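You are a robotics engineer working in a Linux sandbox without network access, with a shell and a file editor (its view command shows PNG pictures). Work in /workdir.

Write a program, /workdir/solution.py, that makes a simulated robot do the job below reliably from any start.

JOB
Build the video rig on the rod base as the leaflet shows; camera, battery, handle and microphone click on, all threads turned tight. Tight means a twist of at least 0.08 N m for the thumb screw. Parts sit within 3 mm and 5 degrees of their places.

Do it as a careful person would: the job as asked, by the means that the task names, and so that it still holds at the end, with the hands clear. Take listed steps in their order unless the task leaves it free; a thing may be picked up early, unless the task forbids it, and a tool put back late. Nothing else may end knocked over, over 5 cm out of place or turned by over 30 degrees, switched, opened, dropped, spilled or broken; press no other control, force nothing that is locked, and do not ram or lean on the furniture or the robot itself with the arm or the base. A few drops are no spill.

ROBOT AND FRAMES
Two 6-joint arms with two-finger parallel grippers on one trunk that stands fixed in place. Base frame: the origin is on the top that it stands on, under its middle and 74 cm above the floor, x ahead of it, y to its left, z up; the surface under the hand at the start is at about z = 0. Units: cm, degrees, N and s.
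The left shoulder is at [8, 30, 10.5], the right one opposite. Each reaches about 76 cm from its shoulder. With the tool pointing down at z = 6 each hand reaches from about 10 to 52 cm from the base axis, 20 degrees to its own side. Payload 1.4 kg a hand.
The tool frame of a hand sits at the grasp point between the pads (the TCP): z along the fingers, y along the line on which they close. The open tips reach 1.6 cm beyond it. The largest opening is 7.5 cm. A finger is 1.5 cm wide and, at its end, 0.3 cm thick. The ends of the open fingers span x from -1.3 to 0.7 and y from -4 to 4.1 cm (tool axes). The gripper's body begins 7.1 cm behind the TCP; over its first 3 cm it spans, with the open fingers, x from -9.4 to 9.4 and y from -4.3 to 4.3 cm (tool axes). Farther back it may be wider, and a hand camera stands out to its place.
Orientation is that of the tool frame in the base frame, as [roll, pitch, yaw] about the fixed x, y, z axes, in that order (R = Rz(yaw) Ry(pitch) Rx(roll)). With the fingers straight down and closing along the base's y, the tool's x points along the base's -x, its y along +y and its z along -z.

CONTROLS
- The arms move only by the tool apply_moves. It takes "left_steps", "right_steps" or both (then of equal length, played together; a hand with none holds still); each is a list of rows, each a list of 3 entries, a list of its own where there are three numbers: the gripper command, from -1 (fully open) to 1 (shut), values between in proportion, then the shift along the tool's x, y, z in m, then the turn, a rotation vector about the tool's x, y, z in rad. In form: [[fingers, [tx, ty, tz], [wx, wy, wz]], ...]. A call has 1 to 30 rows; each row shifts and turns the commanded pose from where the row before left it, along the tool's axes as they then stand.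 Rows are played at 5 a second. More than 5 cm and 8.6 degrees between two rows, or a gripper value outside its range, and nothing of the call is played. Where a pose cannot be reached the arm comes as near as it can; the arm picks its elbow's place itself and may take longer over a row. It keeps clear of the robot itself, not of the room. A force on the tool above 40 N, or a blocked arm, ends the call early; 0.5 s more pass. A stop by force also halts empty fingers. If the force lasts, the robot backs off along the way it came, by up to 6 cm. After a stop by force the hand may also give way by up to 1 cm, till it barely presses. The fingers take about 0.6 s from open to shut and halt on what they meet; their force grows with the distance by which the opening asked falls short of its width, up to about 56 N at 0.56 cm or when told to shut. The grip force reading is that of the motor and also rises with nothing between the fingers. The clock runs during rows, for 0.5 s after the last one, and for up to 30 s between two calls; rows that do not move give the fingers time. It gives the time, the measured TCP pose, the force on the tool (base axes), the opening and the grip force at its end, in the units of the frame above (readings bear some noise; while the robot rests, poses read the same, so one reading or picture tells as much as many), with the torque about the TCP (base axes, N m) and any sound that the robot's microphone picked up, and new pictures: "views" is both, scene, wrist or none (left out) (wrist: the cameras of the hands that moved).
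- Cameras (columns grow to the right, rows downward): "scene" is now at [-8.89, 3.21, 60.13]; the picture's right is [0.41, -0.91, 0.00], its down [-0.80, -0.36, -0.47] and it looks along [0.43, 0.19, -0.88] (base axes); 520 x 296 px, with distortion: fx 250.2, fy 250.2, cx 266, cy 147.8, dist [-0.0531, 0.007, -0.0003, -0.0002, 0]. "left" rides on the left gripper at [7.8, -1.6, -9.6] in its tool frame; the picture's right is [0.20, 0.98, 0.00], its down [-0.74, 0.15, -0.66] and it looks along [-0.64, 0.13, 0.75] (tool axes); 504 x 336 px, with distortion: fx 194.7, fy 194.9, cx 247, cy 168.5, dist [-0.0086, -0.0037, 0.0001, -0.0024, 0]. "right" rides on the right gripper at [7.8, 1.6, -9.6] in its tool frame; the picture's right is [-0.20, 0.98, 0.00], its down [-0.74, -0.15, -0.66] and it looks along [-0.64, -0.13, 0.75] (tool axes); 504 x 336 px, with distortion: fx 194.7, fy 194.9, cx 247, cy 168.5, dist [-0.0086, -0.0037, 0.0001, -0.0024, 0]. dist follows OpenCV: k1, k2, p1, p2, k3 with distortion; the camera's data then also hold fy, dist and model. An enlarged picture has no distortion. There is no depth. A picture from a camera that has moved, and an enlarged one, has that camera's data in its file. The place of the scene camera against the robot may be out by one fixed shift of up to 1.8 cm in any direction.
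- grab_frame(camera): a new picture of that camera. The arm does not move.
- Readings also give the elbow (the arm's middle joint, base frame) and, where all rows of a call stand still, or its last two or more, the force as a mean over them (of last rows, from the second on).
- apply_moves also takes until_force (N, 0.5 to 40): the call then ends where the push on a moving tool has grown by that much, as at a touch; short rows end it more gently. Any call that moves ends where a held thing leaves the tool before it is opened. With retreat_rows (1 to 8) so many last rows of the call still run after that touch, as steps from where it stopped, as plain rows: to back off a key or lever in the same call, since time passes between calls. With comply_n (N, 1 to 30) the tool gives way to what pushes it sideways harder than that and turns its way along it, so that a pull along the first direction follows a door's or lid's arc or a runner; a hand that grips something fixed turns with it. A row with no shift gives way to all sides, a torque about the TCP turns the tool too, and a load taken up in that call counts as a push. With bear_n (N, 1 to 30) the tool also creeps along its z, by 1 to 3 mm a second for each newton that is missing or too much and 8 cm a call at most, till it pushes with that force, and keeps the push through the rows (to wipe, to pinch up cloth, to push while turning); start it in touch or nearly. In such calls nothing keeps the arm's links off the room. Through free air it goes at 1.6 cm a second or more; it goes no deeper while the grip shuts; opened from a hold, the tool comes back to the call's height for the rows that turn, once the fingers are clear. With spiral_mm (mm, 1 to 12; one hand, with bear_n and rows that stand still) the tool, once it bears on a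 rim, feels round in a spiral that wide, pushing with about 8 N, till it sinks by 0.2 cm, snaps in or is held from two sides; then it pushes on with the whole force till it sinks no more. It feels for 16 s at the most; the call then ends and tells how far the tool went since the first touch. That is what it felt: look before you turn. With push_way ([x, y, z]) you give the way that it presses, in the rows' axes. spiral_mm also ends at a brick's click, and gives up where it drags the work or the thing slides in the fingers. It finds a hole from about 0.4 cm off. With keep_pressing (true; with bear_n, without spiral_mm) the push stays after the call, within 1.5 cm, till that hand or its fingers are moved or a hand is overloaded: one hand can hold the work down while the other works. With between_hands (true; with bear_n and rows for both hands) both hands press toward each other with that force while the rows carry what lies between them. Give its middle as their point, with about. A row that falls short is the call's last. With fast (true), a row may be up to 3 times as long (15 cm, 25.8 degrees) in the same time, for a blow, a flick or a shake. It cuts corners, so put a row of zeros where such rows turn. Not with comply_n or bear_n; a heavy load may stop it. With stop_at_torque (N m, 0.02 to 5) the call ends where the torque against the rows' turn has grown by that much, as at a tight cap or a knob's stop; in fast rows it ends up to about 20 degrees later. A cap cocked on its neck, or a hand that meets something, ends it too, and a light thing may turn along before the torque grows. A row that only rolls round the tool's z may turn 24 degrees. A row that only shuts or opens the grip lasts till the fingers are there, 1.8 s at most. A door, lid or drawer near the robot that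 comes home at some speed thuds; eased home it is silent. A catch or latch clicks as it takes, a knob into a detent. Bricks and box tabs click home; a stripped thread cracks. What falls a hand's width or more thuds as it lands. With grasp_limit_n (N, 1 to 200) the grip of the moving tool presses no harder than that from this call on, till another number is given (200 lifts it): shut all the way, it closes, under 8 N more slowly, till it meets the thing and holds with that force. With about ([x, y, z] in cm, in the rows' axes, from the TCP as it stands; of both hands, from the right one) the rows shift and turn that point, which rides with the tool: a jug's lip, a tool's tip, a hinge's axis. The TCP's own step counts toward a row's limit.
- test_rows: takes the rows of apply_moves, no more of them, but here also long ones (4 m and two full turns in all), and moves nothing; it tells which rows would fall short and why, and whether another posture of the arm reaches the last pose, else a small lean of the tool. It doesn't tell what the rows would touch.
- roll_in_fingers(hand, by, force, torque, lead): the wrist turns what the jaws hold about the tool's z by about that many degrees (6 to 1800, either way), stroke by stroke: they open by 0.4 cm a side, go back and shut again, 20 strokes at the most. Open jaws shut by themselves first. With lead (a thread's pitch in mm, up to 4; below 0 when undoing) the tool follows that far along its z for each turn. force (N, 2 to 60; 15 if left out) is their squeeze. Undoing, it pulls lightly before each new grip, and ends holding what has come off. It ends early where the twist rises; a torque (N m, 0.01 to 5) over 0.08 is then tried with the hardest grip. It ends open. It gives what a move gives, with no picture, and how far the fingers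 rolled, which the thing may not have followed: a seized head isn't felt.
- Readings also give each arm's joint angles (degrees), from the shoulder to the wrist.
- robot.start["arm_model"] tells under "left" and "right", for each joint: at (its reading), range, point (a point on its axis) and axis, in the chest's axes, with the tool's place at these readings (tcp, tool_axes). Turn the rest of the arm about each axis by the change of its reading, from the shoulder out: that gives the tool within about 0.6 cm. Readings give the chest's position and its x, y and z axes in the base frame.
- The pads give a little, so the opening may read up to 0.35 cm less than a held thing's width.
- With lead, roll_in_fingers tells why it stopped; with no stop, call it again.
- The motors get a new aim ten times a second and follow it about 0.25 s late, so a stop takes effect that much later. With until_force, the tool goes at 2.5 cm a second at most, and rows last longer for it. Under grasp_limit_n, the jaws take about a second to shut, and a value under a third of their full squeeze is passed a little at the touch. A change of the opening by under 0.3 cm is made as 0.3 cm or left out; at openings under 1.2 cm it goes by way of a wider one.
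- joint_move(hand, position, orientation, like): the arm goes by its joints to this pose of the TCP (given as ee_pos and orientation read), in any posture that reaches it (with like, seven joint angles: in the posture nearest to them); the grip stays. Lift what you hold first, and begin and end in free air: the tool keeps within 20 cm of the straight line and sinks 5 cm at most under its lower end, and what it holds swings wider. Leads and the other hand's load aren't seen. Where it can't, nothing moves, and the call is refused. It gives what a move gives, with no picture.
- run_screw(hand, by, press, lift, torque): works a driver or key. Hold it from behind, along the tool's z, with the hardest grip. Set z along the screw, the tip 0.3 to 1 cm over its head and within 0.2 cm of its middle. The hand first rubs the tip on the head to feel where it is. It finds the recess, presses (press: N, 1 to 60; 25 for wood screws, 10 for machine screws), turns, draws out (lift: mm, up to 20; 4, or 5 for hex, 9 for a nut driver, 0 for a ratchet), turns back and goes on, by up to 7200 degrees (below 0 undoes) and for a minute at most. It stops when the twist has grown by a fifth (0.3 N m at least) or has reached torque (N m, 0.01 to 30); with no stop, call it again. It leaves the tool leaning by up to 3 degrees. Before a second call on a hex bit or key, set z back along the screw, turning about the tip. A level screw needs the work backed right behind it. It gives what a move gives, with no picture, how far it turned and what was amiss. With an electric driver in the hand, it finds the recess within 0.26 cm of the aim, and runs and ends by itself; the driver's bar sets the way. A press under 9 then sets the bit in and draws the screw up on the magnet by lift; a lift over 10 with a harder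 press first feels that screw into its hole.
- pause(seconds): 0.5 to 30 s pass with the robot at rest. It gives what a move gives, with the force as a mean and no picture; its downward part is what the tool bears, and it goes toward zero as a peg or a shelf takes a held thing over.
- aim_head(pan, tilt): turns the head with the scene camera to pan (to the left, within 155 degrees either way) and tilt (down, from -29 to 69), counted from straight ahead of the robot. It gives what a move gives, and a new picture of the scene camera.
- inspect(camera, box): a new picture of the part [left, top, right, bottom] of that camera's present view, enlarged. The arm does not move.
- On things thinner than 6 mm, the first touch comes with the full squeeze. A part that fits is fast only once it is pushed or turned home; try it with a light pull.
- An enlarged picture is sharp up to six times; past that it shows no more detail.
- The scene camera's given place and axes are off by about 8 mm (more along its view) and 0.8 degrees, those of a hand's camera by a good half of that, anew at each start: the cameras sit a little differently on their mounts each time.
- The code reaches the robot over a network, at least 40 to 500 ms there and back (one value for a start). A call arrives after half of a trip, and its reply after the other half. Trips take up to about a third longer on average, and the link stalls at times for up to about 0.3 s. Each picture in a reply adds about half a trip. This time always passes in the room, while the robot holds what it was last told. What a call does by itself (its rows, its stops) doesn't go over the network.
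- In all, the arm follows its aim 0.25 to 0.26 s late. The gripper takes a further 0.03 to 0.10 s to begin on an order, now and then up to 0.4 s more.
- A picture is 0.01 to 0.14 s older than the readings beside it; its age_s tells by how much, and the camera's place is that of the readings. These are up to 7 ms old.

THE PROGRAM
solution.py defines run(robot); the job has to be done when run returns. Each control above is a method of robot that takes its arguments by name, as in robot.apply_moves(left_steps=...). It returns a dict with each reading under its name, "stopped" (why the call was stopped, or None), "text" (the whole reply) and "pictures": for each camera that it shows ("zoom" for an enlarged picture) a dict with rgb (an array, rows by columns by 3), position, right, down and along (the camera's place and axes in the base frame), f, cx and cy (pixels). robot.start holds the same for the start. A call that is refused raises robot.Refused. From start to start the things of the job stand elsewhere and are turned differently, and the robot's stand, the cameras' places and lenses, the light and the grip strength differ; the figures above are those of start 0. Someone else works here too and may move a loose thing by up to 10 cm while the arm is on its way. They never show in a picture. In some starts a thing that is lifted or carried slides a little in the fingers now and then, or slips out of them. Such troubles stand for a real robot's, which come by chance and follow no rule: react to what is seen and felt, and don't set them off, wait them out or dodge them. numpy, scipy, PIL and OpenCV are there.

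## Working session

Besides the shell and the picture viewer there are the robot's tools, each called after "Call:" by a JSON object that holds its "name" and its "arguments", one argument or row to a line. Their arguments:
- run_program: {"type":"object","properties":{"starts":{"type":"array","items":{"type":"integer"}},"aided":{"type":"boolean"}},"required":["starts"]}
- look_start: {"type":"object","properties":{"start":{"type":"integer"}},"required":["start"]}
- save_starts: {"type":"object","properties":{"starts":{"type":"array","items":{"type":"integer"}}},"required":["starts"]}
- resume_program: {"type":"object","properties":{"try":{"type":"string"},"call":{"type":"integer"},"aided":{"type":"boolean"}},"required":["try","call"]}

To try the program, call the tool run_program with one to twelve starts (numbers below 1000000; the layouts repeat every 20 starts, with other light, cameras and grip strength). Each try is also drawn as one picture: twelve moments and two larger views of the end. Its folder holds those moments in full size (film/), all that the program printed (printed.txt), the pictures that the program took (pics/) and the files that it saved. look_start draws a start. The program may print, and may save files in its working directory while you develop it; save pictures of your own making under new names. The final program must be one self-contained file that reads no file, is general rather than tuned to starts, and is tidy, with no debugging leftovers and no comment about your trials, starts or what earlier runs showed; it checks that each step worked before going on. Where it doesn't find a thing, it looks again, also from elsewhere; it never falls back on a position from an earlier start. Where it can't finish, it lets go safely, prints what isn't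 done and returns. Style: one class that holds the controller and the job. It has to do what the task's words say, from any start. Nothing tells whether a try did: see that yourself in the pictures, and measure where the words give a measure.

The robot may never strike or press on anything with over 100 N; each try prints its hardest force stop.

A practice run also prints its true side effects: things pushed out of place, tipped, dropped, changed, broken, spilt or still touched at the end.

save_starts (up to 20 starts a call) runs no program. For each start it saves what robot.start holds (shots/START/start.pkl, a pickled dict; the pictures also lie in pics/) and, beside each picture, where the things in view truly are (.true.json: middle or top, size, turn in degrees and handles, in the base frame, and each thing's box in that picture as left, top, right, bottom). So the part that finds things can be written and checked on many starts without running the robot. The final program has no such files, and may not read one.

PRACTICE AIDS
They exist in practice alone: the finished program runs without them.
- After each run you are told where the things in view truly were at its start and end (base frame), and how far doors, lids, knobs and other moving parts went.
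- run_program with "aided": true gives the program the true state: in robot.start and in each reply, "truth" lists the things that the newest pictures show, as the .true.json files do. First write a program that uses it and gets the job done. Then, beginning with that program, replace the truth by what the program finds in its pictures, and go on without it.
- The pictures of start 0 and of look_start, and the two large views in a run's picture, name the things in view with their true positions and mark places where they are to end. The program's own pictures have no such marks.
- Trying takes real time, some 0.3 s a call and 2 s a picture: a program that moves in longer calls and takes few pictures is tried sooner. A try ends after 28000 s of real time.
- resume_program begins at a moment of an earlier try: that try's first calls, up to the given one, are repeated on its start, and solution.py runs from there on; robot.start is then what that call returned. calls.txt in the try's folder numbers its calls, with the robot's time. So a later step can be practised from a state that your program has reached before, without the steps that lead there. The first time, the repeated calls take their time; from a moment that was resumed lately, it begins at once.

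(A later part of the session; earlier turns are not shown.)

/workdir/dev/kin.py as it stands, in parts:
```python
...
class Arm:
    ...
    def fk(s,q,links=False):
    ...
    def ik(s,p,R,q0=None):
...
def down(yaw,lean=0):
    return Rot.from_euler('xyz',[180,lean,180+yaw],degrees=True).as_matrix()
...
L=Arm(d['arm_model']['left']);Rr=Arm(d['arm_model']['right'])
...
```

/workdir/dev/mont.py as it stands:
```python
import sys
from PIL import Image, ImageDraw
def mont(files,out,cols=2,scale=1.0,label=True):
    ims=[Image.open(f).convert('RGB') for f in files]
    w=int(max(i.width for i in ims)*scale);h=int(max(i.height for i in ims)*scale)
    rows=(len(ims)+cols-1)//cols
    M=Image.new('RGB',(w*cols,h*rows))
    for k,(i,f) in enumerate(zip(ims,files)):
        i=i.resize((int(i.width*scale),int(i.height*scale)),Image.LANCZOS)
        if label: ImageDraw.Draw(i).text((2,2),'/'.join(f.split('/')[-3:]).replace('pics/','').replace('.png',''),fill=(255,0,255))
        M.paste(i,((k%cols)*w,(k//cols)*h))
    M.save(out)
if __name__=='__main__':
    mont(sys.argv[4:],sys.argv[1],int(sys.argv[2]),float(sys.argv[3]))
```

View /tmp/m.png

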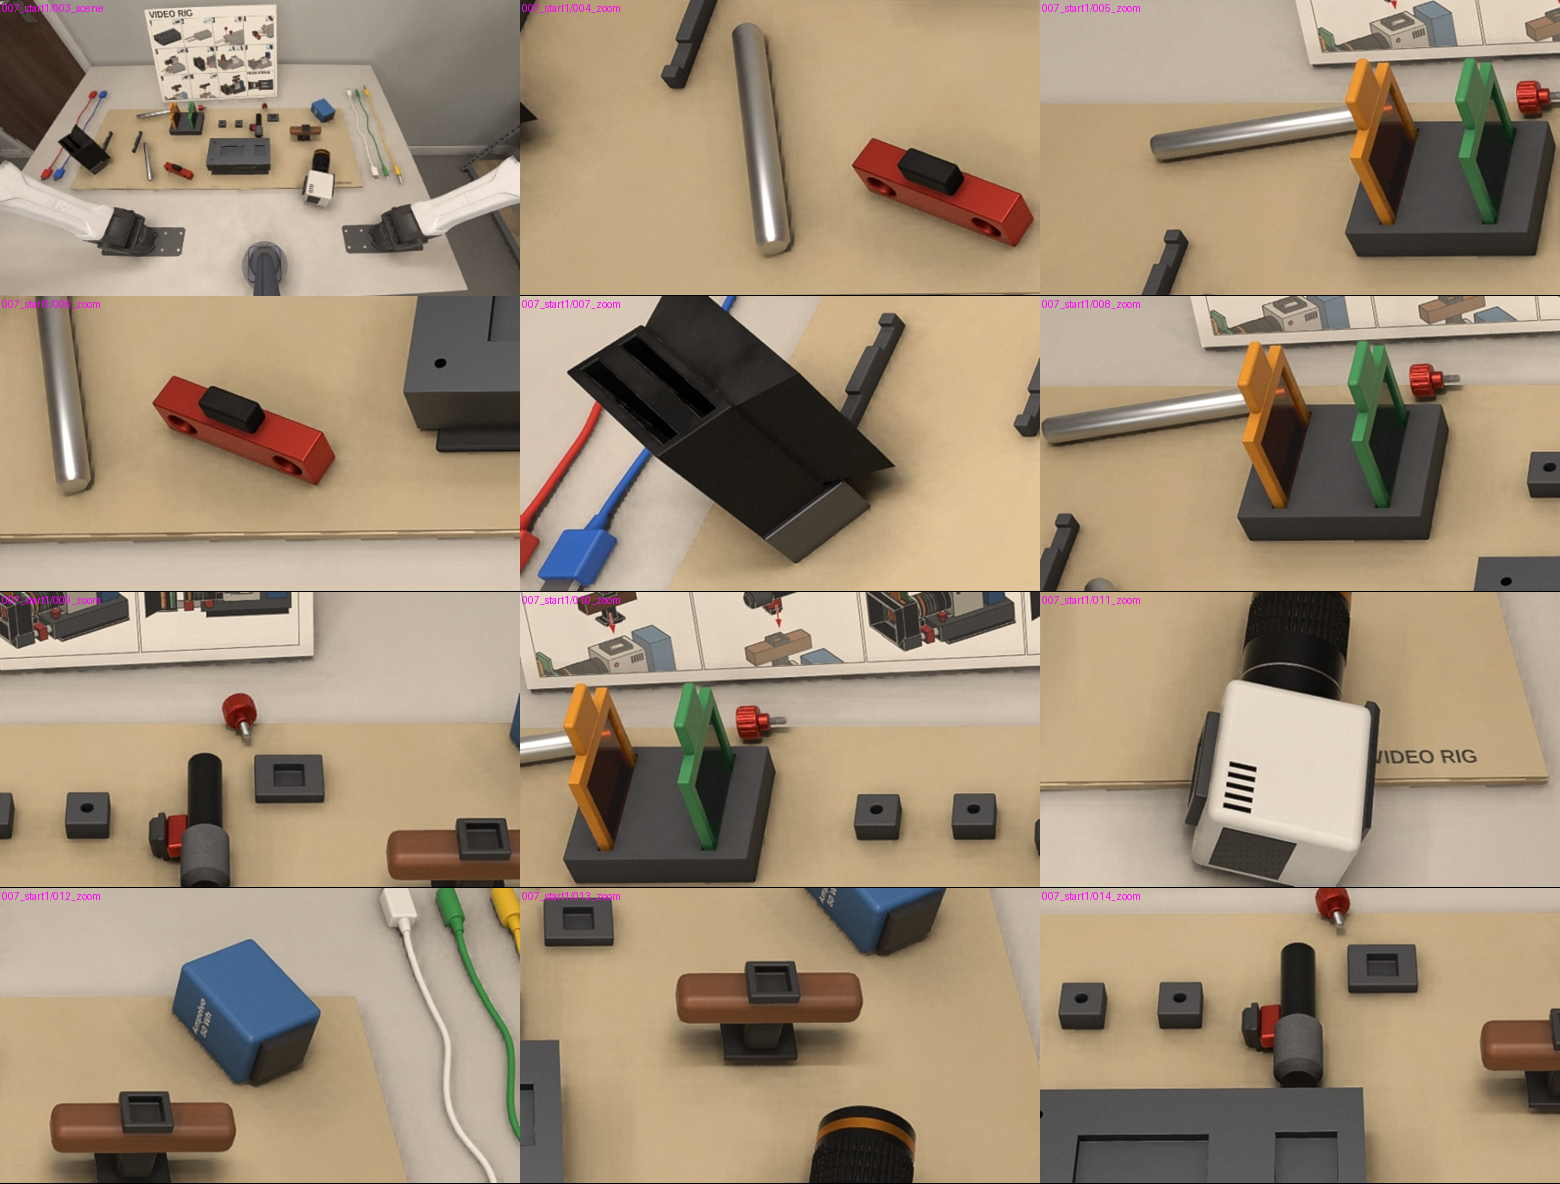

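```bash
cd /workdir; cat > solution.py <<'E'
import numpy as np, json, os, time, sys
sys.path.insert(0,'/workdir/dev')
from PIL import Image
from scipy.spatial.transform import Rotation as Rot
def proj(c,p):
    d=np.array(p)-c['position']; z=d@c['along']
    x,y=d@c['right']/z,d@c['down']/z
    r2=x*x+y*y; k=1+c['dist'][0]*r2+c['dist'][1]*r2*r2
    return c['cx']+c['f']*x*k, c['cy']+c['f']*y*k
def run(robot):
    r=robot.joint_move(hand='right',position=[10,-70,30],orientation=[180,35,95])
    r=robot.joint_move(hand='left',position=[50,14,14],orientation=[180,30,170])
    r=robot.grab_frame(camera='left')
    print([t for t in r['truth'] if 'leaf' in t['name']])
    for j in range(3):
        for i in range(4):
            r=robot.inspect(camera='left',box=[70+i*90,20+j*75,70+i*90+135,20+j*75+90])
E
python3 -c "
import sys; sys.path.insert(0,'dev')
from kin import *
for o in ([180,30,170],):
    R=Rot.from_euler('xyz',o,degrees=True).as_matrix(); print(R[:,2],L.ik(np.array([50,14,14]),R))
"
```

```text
[ 0.49240388 -0.08682409 -0.8660254 ] (array([21.03422265, 26.26531951,  0.        , 70.97189249, 53.22635331,
       95.48398709,  9.58759861]), np.float64(1.1504385989490004e-11))
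```

Call:
{"name": "run_program", "arguments": {
  "starts": [0],
  "aided": true
}}

```text
start 0: the program ran to its end; ended at 11 s after 15 calls; force stops 0; side effects: none; picture: runs/009_start0/film.png
truly, at the start (base frame, cm): rig rod middle [22.4, 24.1, 1.5], turned 30.0 degrees; rig rod middle [43.2, 45.0, 1.5], turned 75.0 degrees; matte box hood middle [17.1, 50.2, 6.1], turned 13.0 degrees; orange filter slide middle [38.0, 27.8, 5.8], turned -90.0 degrees; green filter slide middle [38.0, 22.2, 5.8], turned -90.0 degrees; thumb screw middle [35.2, 31.6, 1.8], turned 60.0 degrees; thumb screw middle [45.5, 19.2, 1.7], turned 169.0 degrees; box camera middle [12.5, -15.3, 3.1], turned 138.0 degrees; block battery middle [36.7, -24.6, 2.8], turned -144.0 degrees; top handle middle [44.6, -15.3, 2.1], turned -174.0 degrees; rig microphone middle [36.7, -4.6, 2.0], turned 79.0 degrees; white lead middle [37.0, -33.0, 0.3]; green lead middle [37.0, -36.5, 0.3]; yellow lead middle [37.0, -40.0, 0.3]; white plug middle [54.0, -33.0, 0.6], turned -90.0 degrees; green plug middle [54.3, -36.4, 0.6], turned -90.0 degrees
truly, at the end (base frame, cm): rig rod middle [22.4, 24.1, 1.5], turned 30.0 degrees; rig rod middle [43.2, 45.0, 1.5], turned 75.0 degrees; matte box hood middle [17.1, 50.2, 6.1], turned 13.0 degrees; orange filter slide middle [38.0, 27.8, 5.8], turned -90.0 degrees; green filter slide middle [38.0, 22.2, 5.8], turned -90.0 degrees; thumb screw middle [35.2, 31.6, 1.8], turned 60.0 degrees; thumb screw middle [45.5, 19.2, 1.7], turned 169.0 degrees; box camera middle [12.5, -15.3, 3.1], turned 138.0 degrees; block battery middle [36.7, -24.6, 2.8], turned -144.0 degrees; top handle middle [44.6, -15.3, 2.1], turned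 -174.0 degrees; rig microphone middle [36.7, -4.6, 2.0], turned 79.0 degrees; video rig leaflet middle [60.4, 11.2, 13.3], turned -90.0 degrees; video rig work board middle [30.5, 13.5, 1.5], turned -90.0 degrees; rod base middle [25.0, 7.0, 2.8], turned -90.0 degrees; yellow plug middle [18.9, -40.1, 0.7], turned -90.0 degrees
[{'name': 'video rig leaflet', 'centre': [60.4, 11.2, 13.3], 'size': [42.0, 19.3, 26.5], 'yaw': -90.0, 'tilt': 0, 'foot_top_z': [0.0, 26.5]}]
```

```bash
cd /workdir; python3 dev/mont.py /tmp/m.png 3 1 $(ls runs/009*/pics/*.png | grep -v 000_)
```

```text
(no output)
```

View /tmp/m.png

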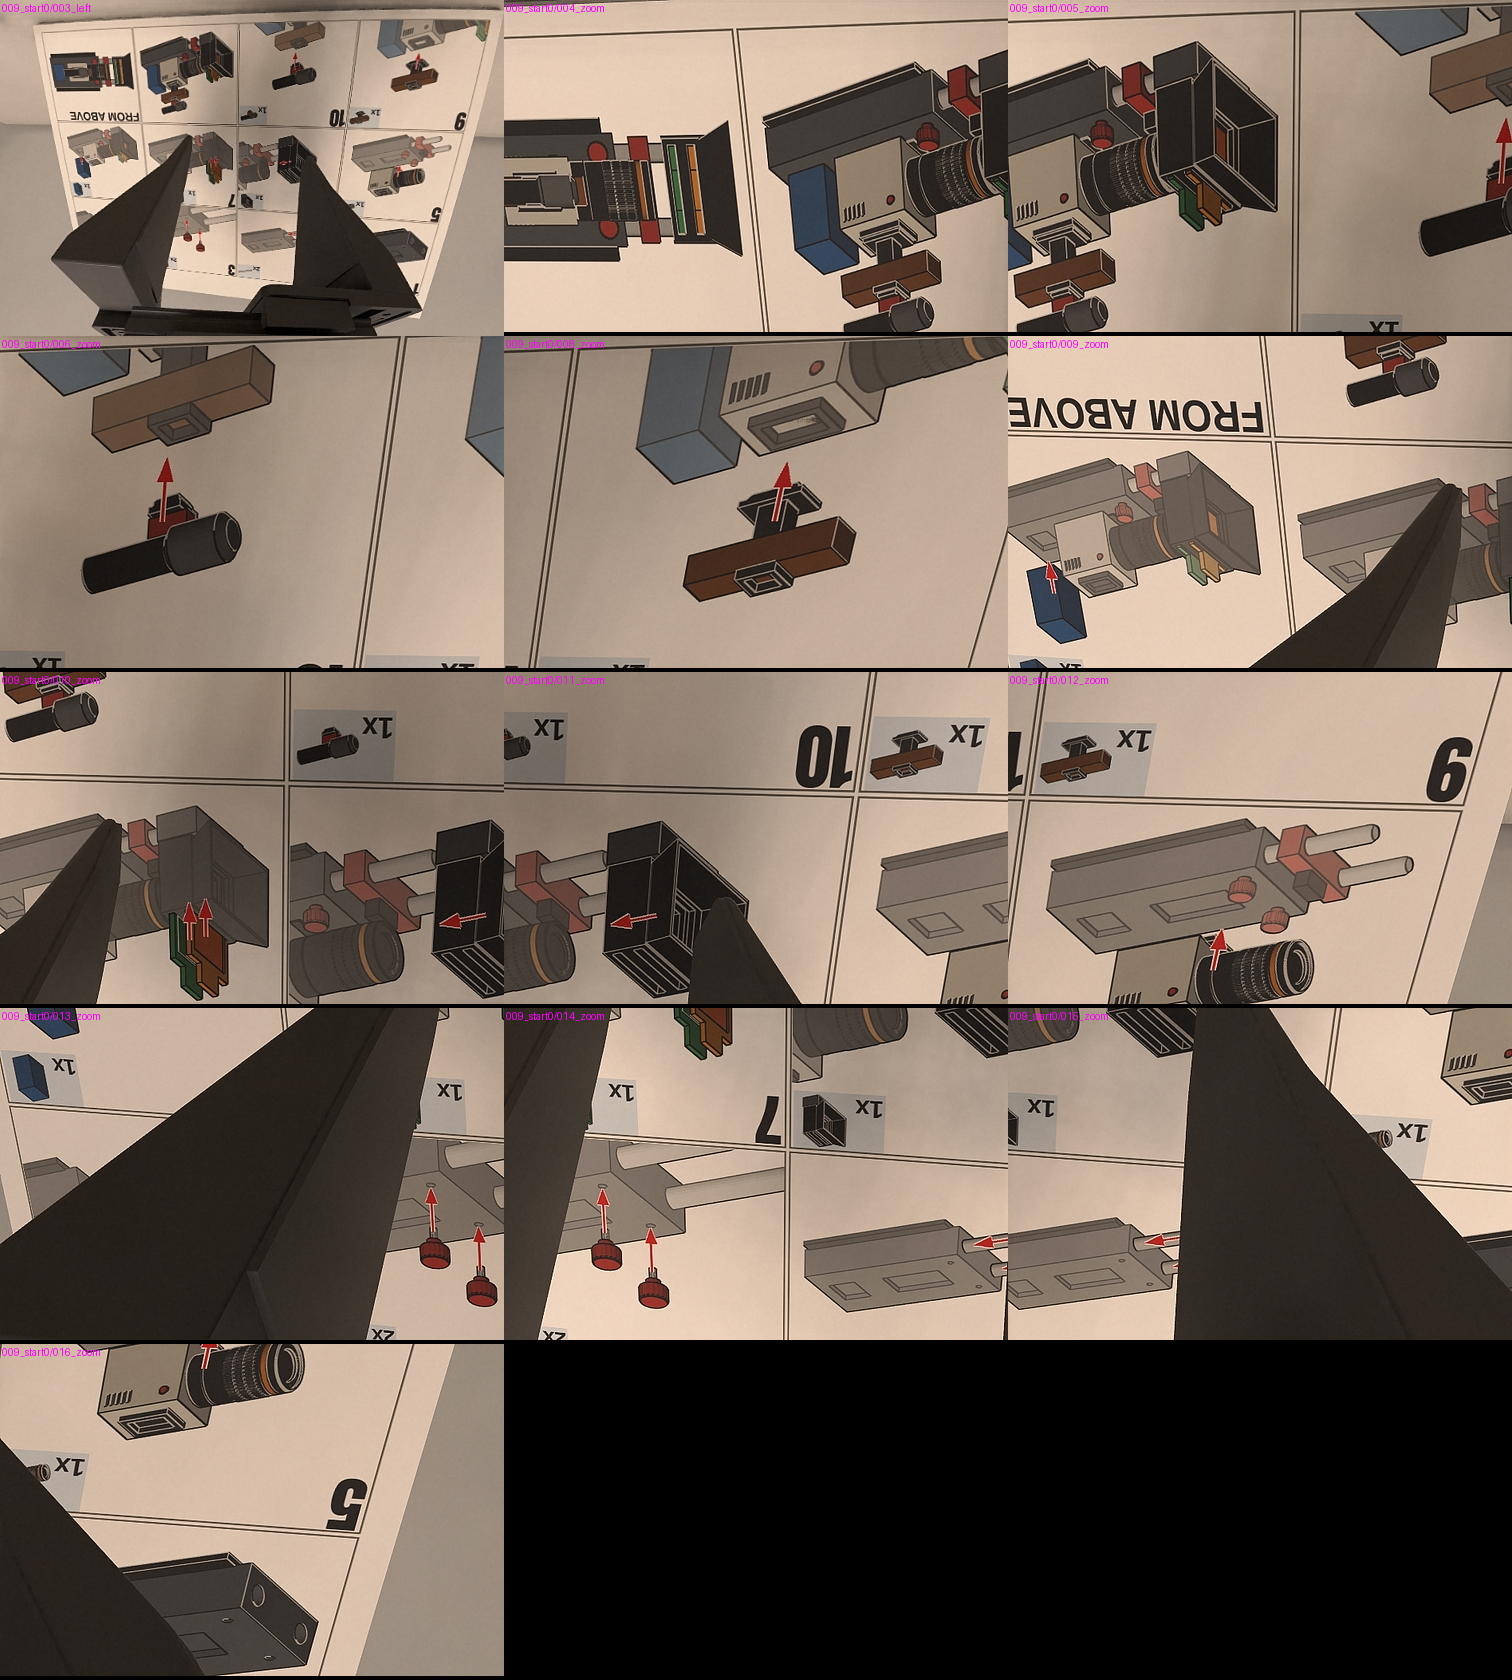

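```bash
cd /workdir; cat > solution.py <<'E'
import numpy as np, json, os, time, sys
def run(robot):
    r=robot.joint_move(hand='right',position=[10,-70,30],orientation=[180,35,95])
    r=robot.joint_move(hand='left',position=[50,14,14],orientation=[180,30,170])
    r=robot.joint_move(hand='left',position=[49,-1,12],orientation=[180,28,170])
    r=robot.grab_frame(camera='left')
    for b in ([130,10,340,150],[200,20,335,110],[150,20,285,110],[300,10,480,130]):
        r=robot.inspect(camera='left',box=b)
E

```

```text
(no output)
```

Call:
{"name": "run_program", "arguments": {
  "starts": [0],
  "aided": true
}}

```text
start 0: the program ran to its end; ended at 8 s after 8 calls; force stops 0; side effects: none; picture: runs/010_start0/film.png
truly, at the start (base frame, cm): rig rod middle [22.4, 24.1, 1.5], turned 30.0 degrees; rig rod middle [43.2, 45.0, 1.5], turned 75.0 degrees; matte box hood middle [17.1, 50.2, 6.1], turned 13.0 degrees; orange filter slide middle [38.0, 27.8, 5.8], turned -90.0 degrees; green filter slide middle [38.0, 22.2, 5.8], turned -90.0 degrees; thumb screw middle [35.2, 31.6, 1.8], turned 60.0 degrees; thumb screw middle [45.5, 19.2, 1.7], turned 169.0 degrees; box camera middle [12.5, -15.3, 3.1], turned 138.0 degrees; block battery middle [36.7, -24.6, 2.8], turned -144.0 degrees; top handle middle [44.6, -15.3, 2.1], turned -174.0 degrees; rig microphone middle [36.7, -4.6, 2.0], turned 79.0 degrees; white lead middle [37.0, -33.0, 0.3]; green lead middle [37.0, -36.5, 0.3]; yellow lead middle [37.0, -40.0, 0.3]; white plug middle [54.0, -33.0, 0.6], turned -90.0 degrees; green plug middle [54.3, -36.4, 0.6], turned -90.0 degrees
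truly, at the end (base frame, cm): rig rod middle [22.4, 24.1, 1.5], turned 30.0 degrees; rig rod middle [43.2, 45.0, 1.5], turned 75.0 degrees; lens support middle [15.9, 36.5, 2.8], turned -101.0 degrees; matte box hood middle [17.1, 50.2, 6.1], turned 13.0 degrees; box camera middle [12.5, -15.3, 3.1], turned 138.0 degrees; block battery middle [36.7, -24.6, 2.8], turned -144.0 degrees; top handle middle [44.6, -15.3, 2.1], turned -174.0 degrees; rig microphone middle [36.7, -4.6, 2.0], turned 79.0 degrees; video rig leaflet middle [60.4, 11.2, 13.3], turned -90.0 degrees; video rig work board middle [30.5, 13.5, 1.5], turned -90.0 degrees; rod base middle [25.0, 7.0, 2.8], turned -90.0 degrees; white plug middle [54.0, -33.0, 0.6], turned -90.0 degrees; white lead middle [37.0, -33.0, 0.3]; green plug middle [54.3, -36.4, 0.6], turned -90.0 degrees; green lead middle [37.0, -36.5, 0.3]; yellow plug middle [55.1, -40.1, 0.7], turned -90.0 degrees
```

```bash
cd /workdir; python3 dev/mont.py /tmp/m.png 3 1 $(ls runs/010*/pics/*.png | grep -v 000_)
```

```text
(no output)
```

View /tmp/m.png

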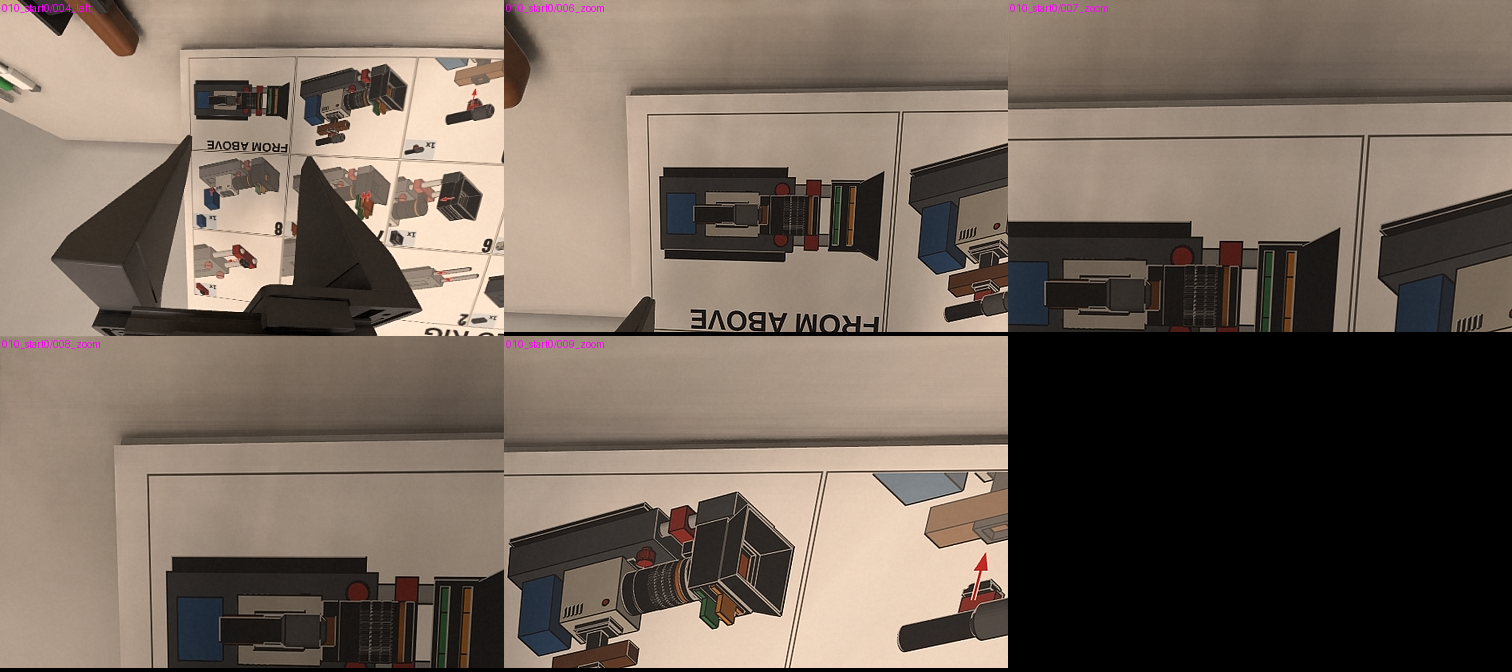

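```bash
cd /workdir; cat > solution.py <<'E'
import numpy as np, json, os, time, sys
def run(robot):
    r=robot.joint_move(hand='right',position=[10,-70,30],orientation=[180,35,95])
    r=robot.joint_move(hand='left',position=[50,14,14],orientation=[180,30,170])
    r=robot.joint_move(hand='left',position=[49,-1,12],orientation=[180,28,170])
    r=robot.pause(seconds=1)
    for b in ([165,50,330,160],[185,70,269,126],[225,70,309,126],[295,55,420,150],[330,55,414,111],[295,90,379,146]):
        r=robot.inspect(camera='left',box=b)
E

```

```text
(no output)
```

Call:
{"name": "run_program", "arguments": {
  "starts": [0],
  "aided": true
}}

```text
start 0: the program ran to its end; ended at 10 s after 10 calls; force stops 0; side effects: none; picture: runs/011_start0/film.png
truly, at the start (base frame, cm): rig rod middle [22.4, 24.1, 1.5], turned 30.0 degrees; rig rod middle [43.2, 45.0, 1.5], turned 75.0 degrees; matte box hood middle [17.1, 50.2, 6.1], turned 13.0 degrees; orange filter slide middle [38.0, 27.8, 5.8], turned -90.0 degrees; green filter slide middle [38.0, 22.2, 5.8], turned -90.0 degrees; thumb screw middle [35.2, 31.6, 1.8], turned 60.0 degrees; thumb screw middle [45.5, 19.2, 1.7], turned 169.0 degrees; box camera middle [12.5, -15.3, 3.1], turned 138.0 degrees; block battery middle [36.7, -24.6, 2.8], turned -144.0 degrees; top handle middle [44.6, -15.3, 2.1], turned -174.0 degrees; rig microphone middle [36.7, -4.6, 2.0], turned 79.0 degrees; white lead middle [37.0, -33.0, 0.3]; green lead middle [37.0, -36.5, 0.3]; yellow lead middle [37.0, -40.0, 0.3]; white plug middle [54.0, -33.0, 0.6], turned -90.0 degrees; green plug middle [54.3, -36.4, 0.6], turned -90.0 degrees
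truly, at the end (base frame, cm): rig rod middle [22.4, 24.1, 1.5], turned 30.0 degrees; rig rod middle [43.2, 45.0, 1.5], turned 75.0 degrees; lens support middle [15.9, 36.5, 2.8], turned -101.0 degrees; matte box hood middle [17.1, 50.2, 6.1], turned 13.0 degrees; orange filter slide middle [38.0, 27.8, 5.8], turned -90.0 degrees; green filter slide middle [38.0, 22.2, 5.8], turned -90.0 degrees; thumb screw middle [35.2, 31.6, 1.8], turned 60.0 degrees; thumb screw middle [45.5, 19.2, 1.7], turned 169.0 degrees; box camera middle [12.5, -15.3, 3.1], turned 138.0 degrees; block battery middle [36.7, -24.6, 2.8], turned -144.0 degrees; top handle middle [44.6, -15.3, 2.1], turned -174.0 degrees; rig microphone middle [36.7, -4.6, 2.0], turned 79.0 degrees; video rig leaflet middle [60.4, 11.2, 13.3], turned -90.0 degrees; video rig work board middle [30.5, 13.5, 1.5], turned -90.0 degrees; rod base middle [25.0, 7.0, 2.8], turned -90.0 degrees; white plug middle [54.0, -33.0, 0.6], turned -90.0 degrees
```

```bash
cd /workdir; ls runs/011*/pics/; python3 dev/mont.py /tmp/m.png 2 1.5 $(ls runs/011*/pics/*.png | grep -v 000_)
```

```text
000_left.json
000_left.png
000_right.json
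000_right.png
000_scene.json
000_scene.png
006_zoom.json
006_zoom.png
007_zoom.json
007_zoom.png
008_zoom.json
008_zoom.png
009_zoom.json
009_zoom.png
010_zoom.json
010_zoom.png
011_zoom.json
011_zoom.png
```

View /tmp/m.png

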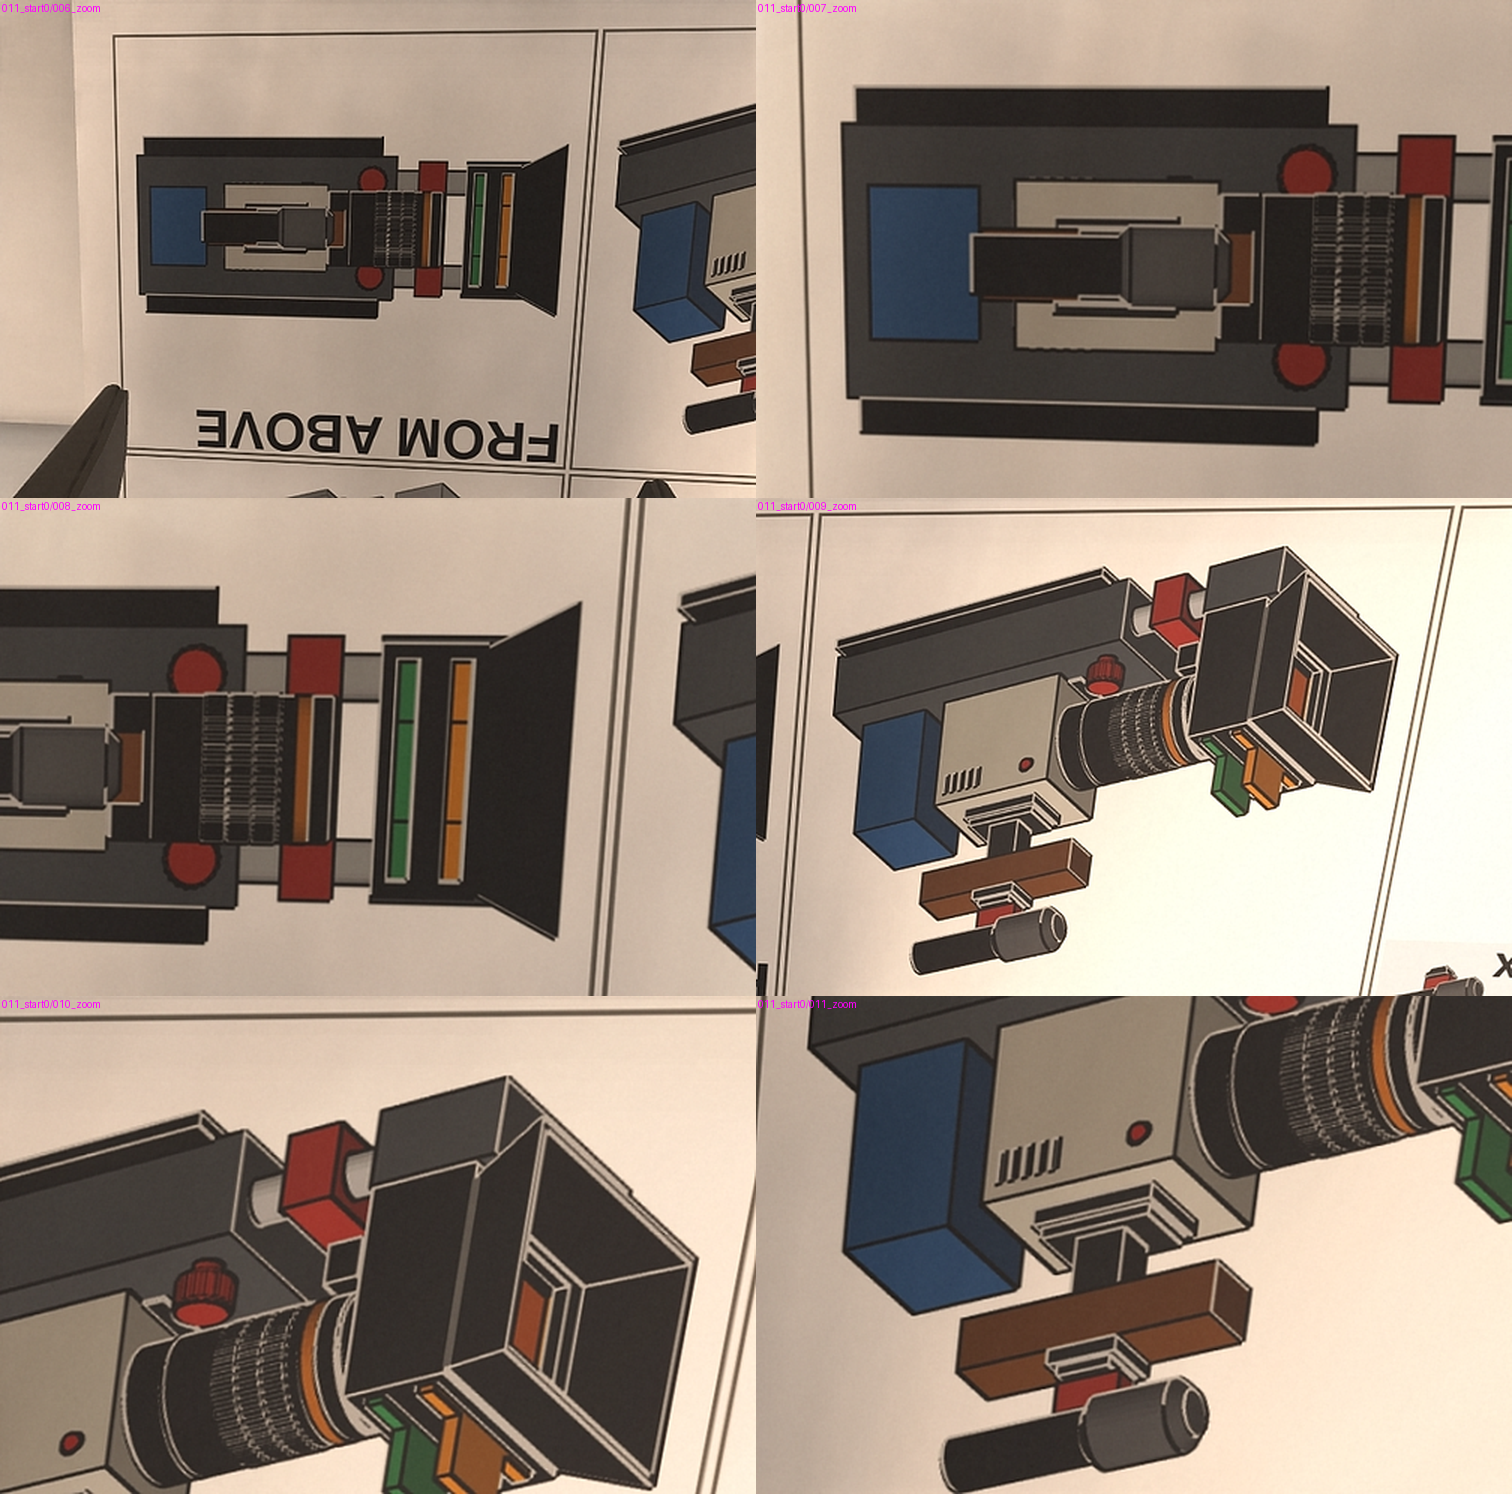

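```bash
cd /workdir; cat > /tmp/r.py <<'E'
import cv2,json,numpy as np
d='runs/011_start0/pics/'
def K(n):
    j=json.load(open(d+n+'.json'));return np.array([[j['f'],0,j['cx']],[0,j['f'],j['cy']],[0,0,1]])
src=np.float32([(114,36),(598,31),(565,467),(128,448)])/1.5-.17
W=1700;H=1500
Hm=cv2.getPerspectiveTransform(src,np.float32([(0,0),(W,0),(W,H),(0,H)]))
out=np.zeros((H,W,3),np.uint8)
for n in ('006_zoom','008_zoom','007_zoom'):
    im=cv2.imread(d+n+'.png');M=Hm@K('006_zoom')@np.linalg.inv(K(n))
    w=cv2.warpPerspective(im,M,(W,H),flags=cv2.INTER_CUBIC);m=cv2.warpPerspective(np.ones(im.shape[:2],np.uint8),M,(W,H),flags=cv2.INTER_NEAREST)
    m=cv2.erode(m,np.ones((9,9)))
    out[m>0]=w[m>0]
out=out[300:1050]
out=np.clip(255*(out/255.)**.7,0,255).astype(np.uint8)
for x in range(0,W,50):
    cv2.line(out,(x,0),(x,12 if x%100 else 22),(255,0,255),1)
    if x%100==0: cv2.putText(out,str(x),(x+2,34),0,.4,(255,0,255))
cv2.imwrite('/tmp/m.png',out)
g=out.astype(float)
for y in (150,180,235,345):
    p=g[y-3:y+4].mean(0).sum(1)
    from scipy.signal import find_peaks
    print(y,find_peaks(-p,prominence=40)[0])
E
python3 /tmp/r.py
```

```text
150 [  71  914  976 1033 1113 1211 1288 1697]
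180 [  72  898  994 1033 1114 1211 1289 1303 1315 1358 1411 1454 1697]
235 [  71  118  332  400  799  874 1000 1046 1067 1131 1168 1206 1302 1315
 1356 1410 1623 1697]
345 [  70  117  308  324  620  781  808  857  874 1043 1130 1167 1209 1289
 1302 1315 1356 1410 1454 1697]
```

View /tmp/m.png

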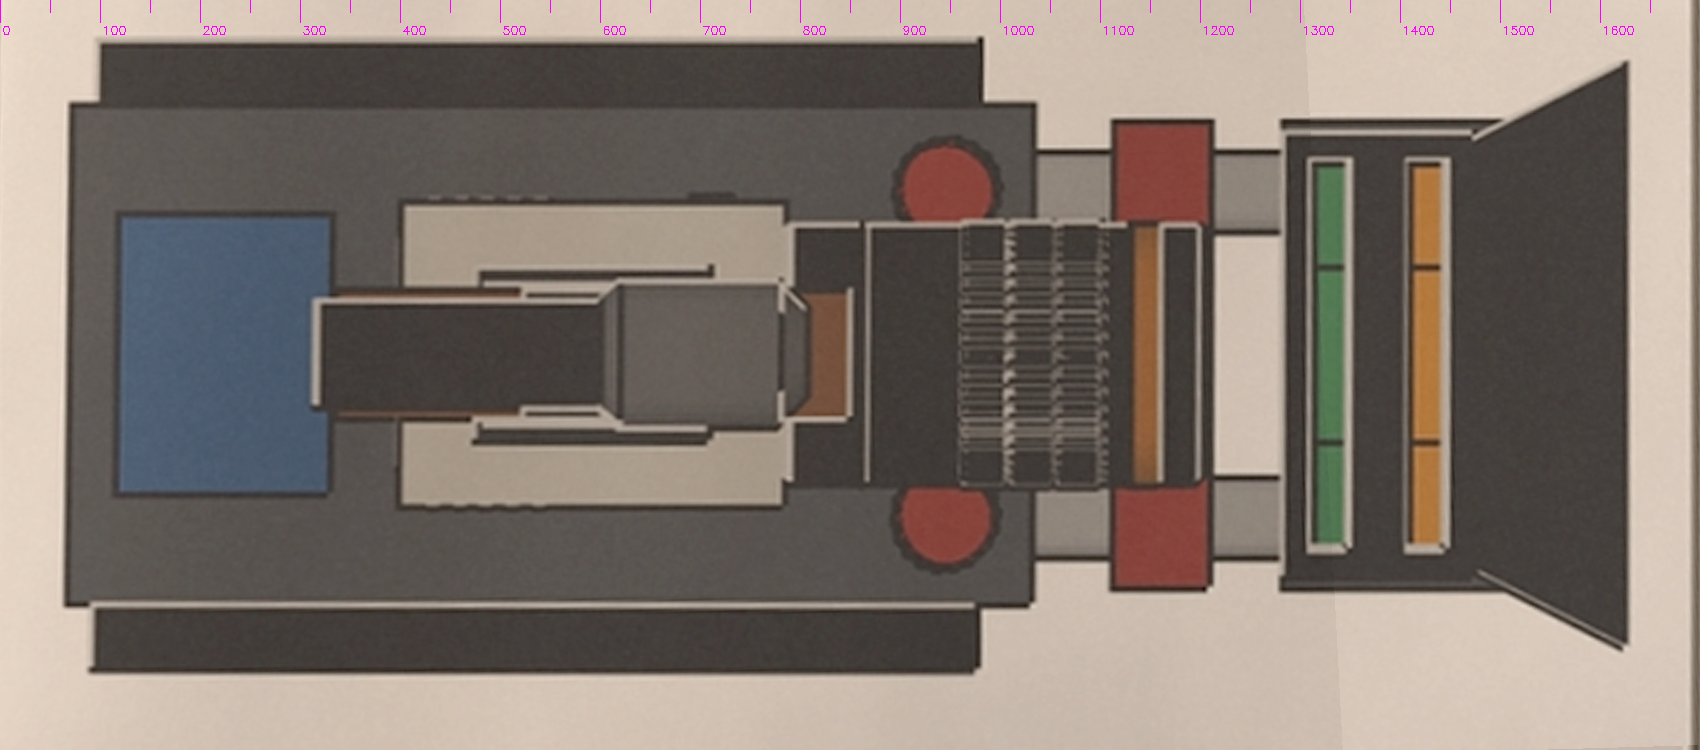

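```bash
cd /workdir
cat > solution.py <<'E'
import numpy as np, json, os, time, sys
sys.path.insert(0,'/workdir/dev')
from kin import *
def proj(c,p):
    d=np.array(p)-c['position']; z=d@c['along']
    x,y=d@c['right']/z,d@c['down']/z
    r2=x*x+y*y; k=1+c['dist'][0]*r2+c['dist'][1]*r2*r2
    return c['cx']+c['f']*x*k, c['cy']+c['f']*y*k
def run(robot):
    r=robot.joint_move(hand='right',position=[10,-70,30],orientation=[180,35,95])
    c=robot.aim_head(pan=0,tilt=45)['pictures']['scene']
    log=[]
    for q in ([60,0,0,60,0,90,0],[60,0,0,60,0,90,90],[60,0,0,60,0,90,-90],[60,0,0,60,0,90,45],[50,10,0,40,70,90,45],[50,10,0,40,70,90,-45],[80,10,0,40,30,150,0],[40,10,0,40,30,170,0]):
        p,R=L.fk(q)
        try: r=robot.joint_move(hand='left',position=list(p),orientation=list(Rot.from_matrix(R).as_euler('xyz',degrees=True)),like=q)
        except robot.Refused as e: print(q,e); continue
        r=robot.pause(seconds=.5)
        u,v=proj(c,p+R@[0,0,-9])
        u=np.clip(u,100,420);v=np.clip(v,60,236)
        r=robot.inspect(camera='scene',box=[int(u-100),int(v-57),int(u+100),int(v+57)])
        log.append({k:v for k,v in r.items() if k.startswith('left')})
    json.dump(log,open('log.json','w'))
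E

```

```text
(no output)
```

Call:
{"name": "run_program", "arguments": {
  "starts": [14],
  "aided": true
}}

```text
start 14: the program ran to its end; ended at 24 s after 26 calls; force stops 0; side effects: none; picture: runs/012_start14/film.png
truly, at the start (base frame, cm): rig rod middle [23.5, -7.9, 1.5], turned 1.0 degrees; rig rod middle [44.3, 11.5, 1.5], turned -105.0 degrees; lens support middle [22.8, 11.5, 2.8], turned 38.0 degrees; matte box hood middle [33.7, 18.8, 6.1], turned 94.0 degrees; orange filter slide middle [43.0, -7.2, 5.8], turned -90.0 degrees; green filter slide middle [43.0, -12.8, 5.8], turned -90.0 degrees; thumb screw middle [50.1, -20.3, 1.8], turned 150.0 degrees; box camera middle [17.4, -52.9, 3.3], turned -9.0 degrees; block battery middle [45.1, -49.9, 2.8], turned -160.0 degrees; top handle middle [42.1, -56.7, 2.1], turned -179.0 degrees; rig microphone middle [43.6, -32.7, 2.0], turned -1.0 degrees; red lead middle [42.0, 30.0, 0.3]; blue lead middle [42.0, 26.0, 0.3]; rod base middle [30.0, -28.0, 2.8], turned -90.0 degrees; video rig work board middle [35.5, -21.5, 1.5], turned -90.0 degrees; red plug middle [25.0, 30.0, 0.6], turned -90.0 degrees
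truly, at the end (base frame, cm): rig rod middle [23.5, -7.9, 1.5], turned 1.0 degrees; rig rod middle [44.3, 11.5, 1.5], turned -105.0 degrees; lens support middle [22.8, 11.5, 2.8], turned 38.0 degrees; matte box hood middle [33.7, 18.8, 6.1], turned 94.0 degrees; orange filter slide middle [43.0, -7.2, 5.8], turned -90.0 degrees; green filter slide middle [43.0, -12.8, 5.8], turned -90.0 degrees; thumb screw middle [50.1, -20.3, 1.8], turned 150.0 degrees; box camera middle [17.4, -52.9, 3.3], turned -9.0 degrees; block battery middle [45.1, -49.9, 2.8], turned -160.0 degrees; top handle middle [42.1, -56.7, 2.1], turned -179.0 degrees; rig microphone middle [43.6, -32.7, 2.0], turned -1.0 degrees; green plug middle [24.7, -71.4, 0.6], turned -90.0 degrees; white plug middle [25.0, -68.0, 0.6], turned -90.0 degrees; yellow plug middle [23.9, -75.1, 0.7], turned -90.0 degrees; green lead middle [42.0, -71.5, 0.3]; white lead middle [42.0, -68.0, 0.3]
```

```bash
cd /workdir; python3 dev/mont.py /tmp/m.png 3 1 $(ls runs/012*/pics/*.png | grep -v 000_)
```

```text
(no output)
```

View /tmp/m.png

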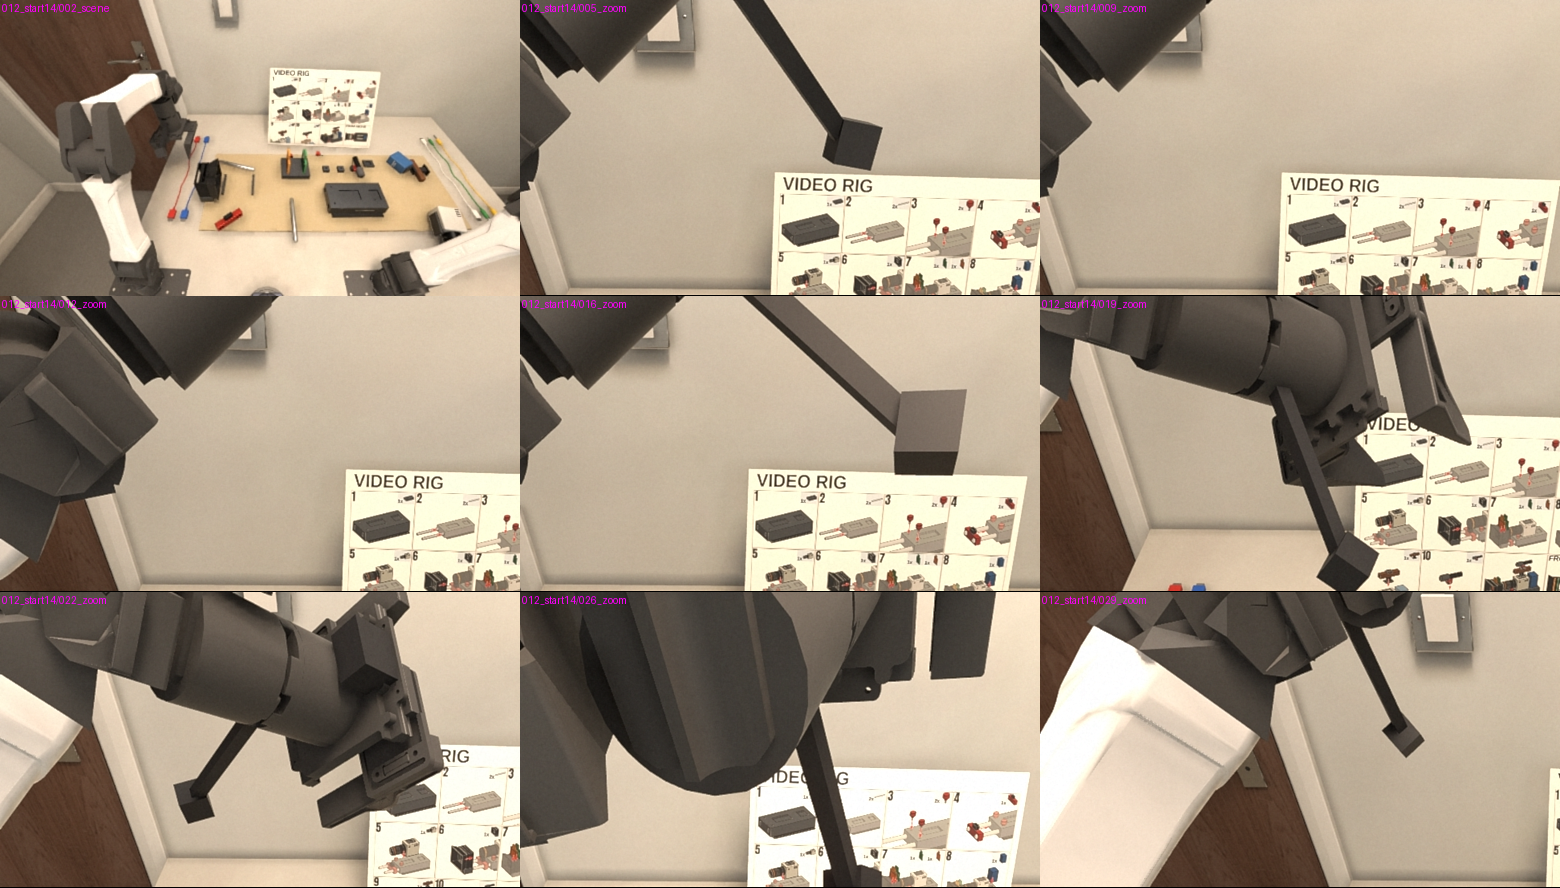

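```bash
cd /workdir; cat > solution.py <<'E'
import numpy as np, json, os, time, sys
sys.path.insert(0,'/workdir/dev')
from kin import *
def proj(c,p):
    d=np.array(p)-c['position']; z=d@c['along']
    x,y=d@c['right']/z,d@c['down']/z
    r2=x*x+y*y; k=1+c['dist'][0]*r2+c['dist'][1]*r2*r2
    return c['cx']+c['f']*x*k, c['cy']+c['f']*y*k
def jm(robot,h,q):
    p,R=(L if h=='left' else Rr).fk(q)
    return robot.joint_move(hand=h,position=list(p),orientation=list(Rot.from_matrix(R).as_euler('xyz',degrees=True)),like=list(q))
def run(robot):
    R=down(75,75)
    q,e=Rr.ik(np.array([30,-5,22]),R);print(q,e)
    jm(robot,'right',q)
    c=robot.grab_frame(camera='right')['pictures']['right']
    log=[]
    for yaw in (0,45,90,-45,-90):
        q,e=L.ik(np.array([36,27,14]),down(yaw));print(q,e)
        try: r=jm(robot,'left',q)
        except robot.Refused as e: print(q,e); continue
        r=robot.pause(seconds=.5)
        p,R=L.fk(q)
        u,v=proj(c,p+R@[-2,0,-9])
        u=np.clip(u,120,380);v=np.clip(v,80,236)
        r=robot.inspect(camera='right',box=[int(u-120),int(v-80),int(u+120),int(v+80)])
        log.append({k:v for k,v in r.items() if k.startswith('left')})
    json.dump(log,open('log.json','w'))
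E
python3 -c "
import sys; sys.path.insert(0,'dev')
from kin import *
R=down(75,75);print(R[:,2],Rr.ik(np.array([30,-5,22]),R))
"
```

```text
[ 0.25        0.9330127  -0.25881905] (array([ 27.74431307, -25.39950616,   0.        , 131.61554747,
         5.33228044,  44.81697211, -15.65266069]), np.float64(2.6959607209689677e-11))
```

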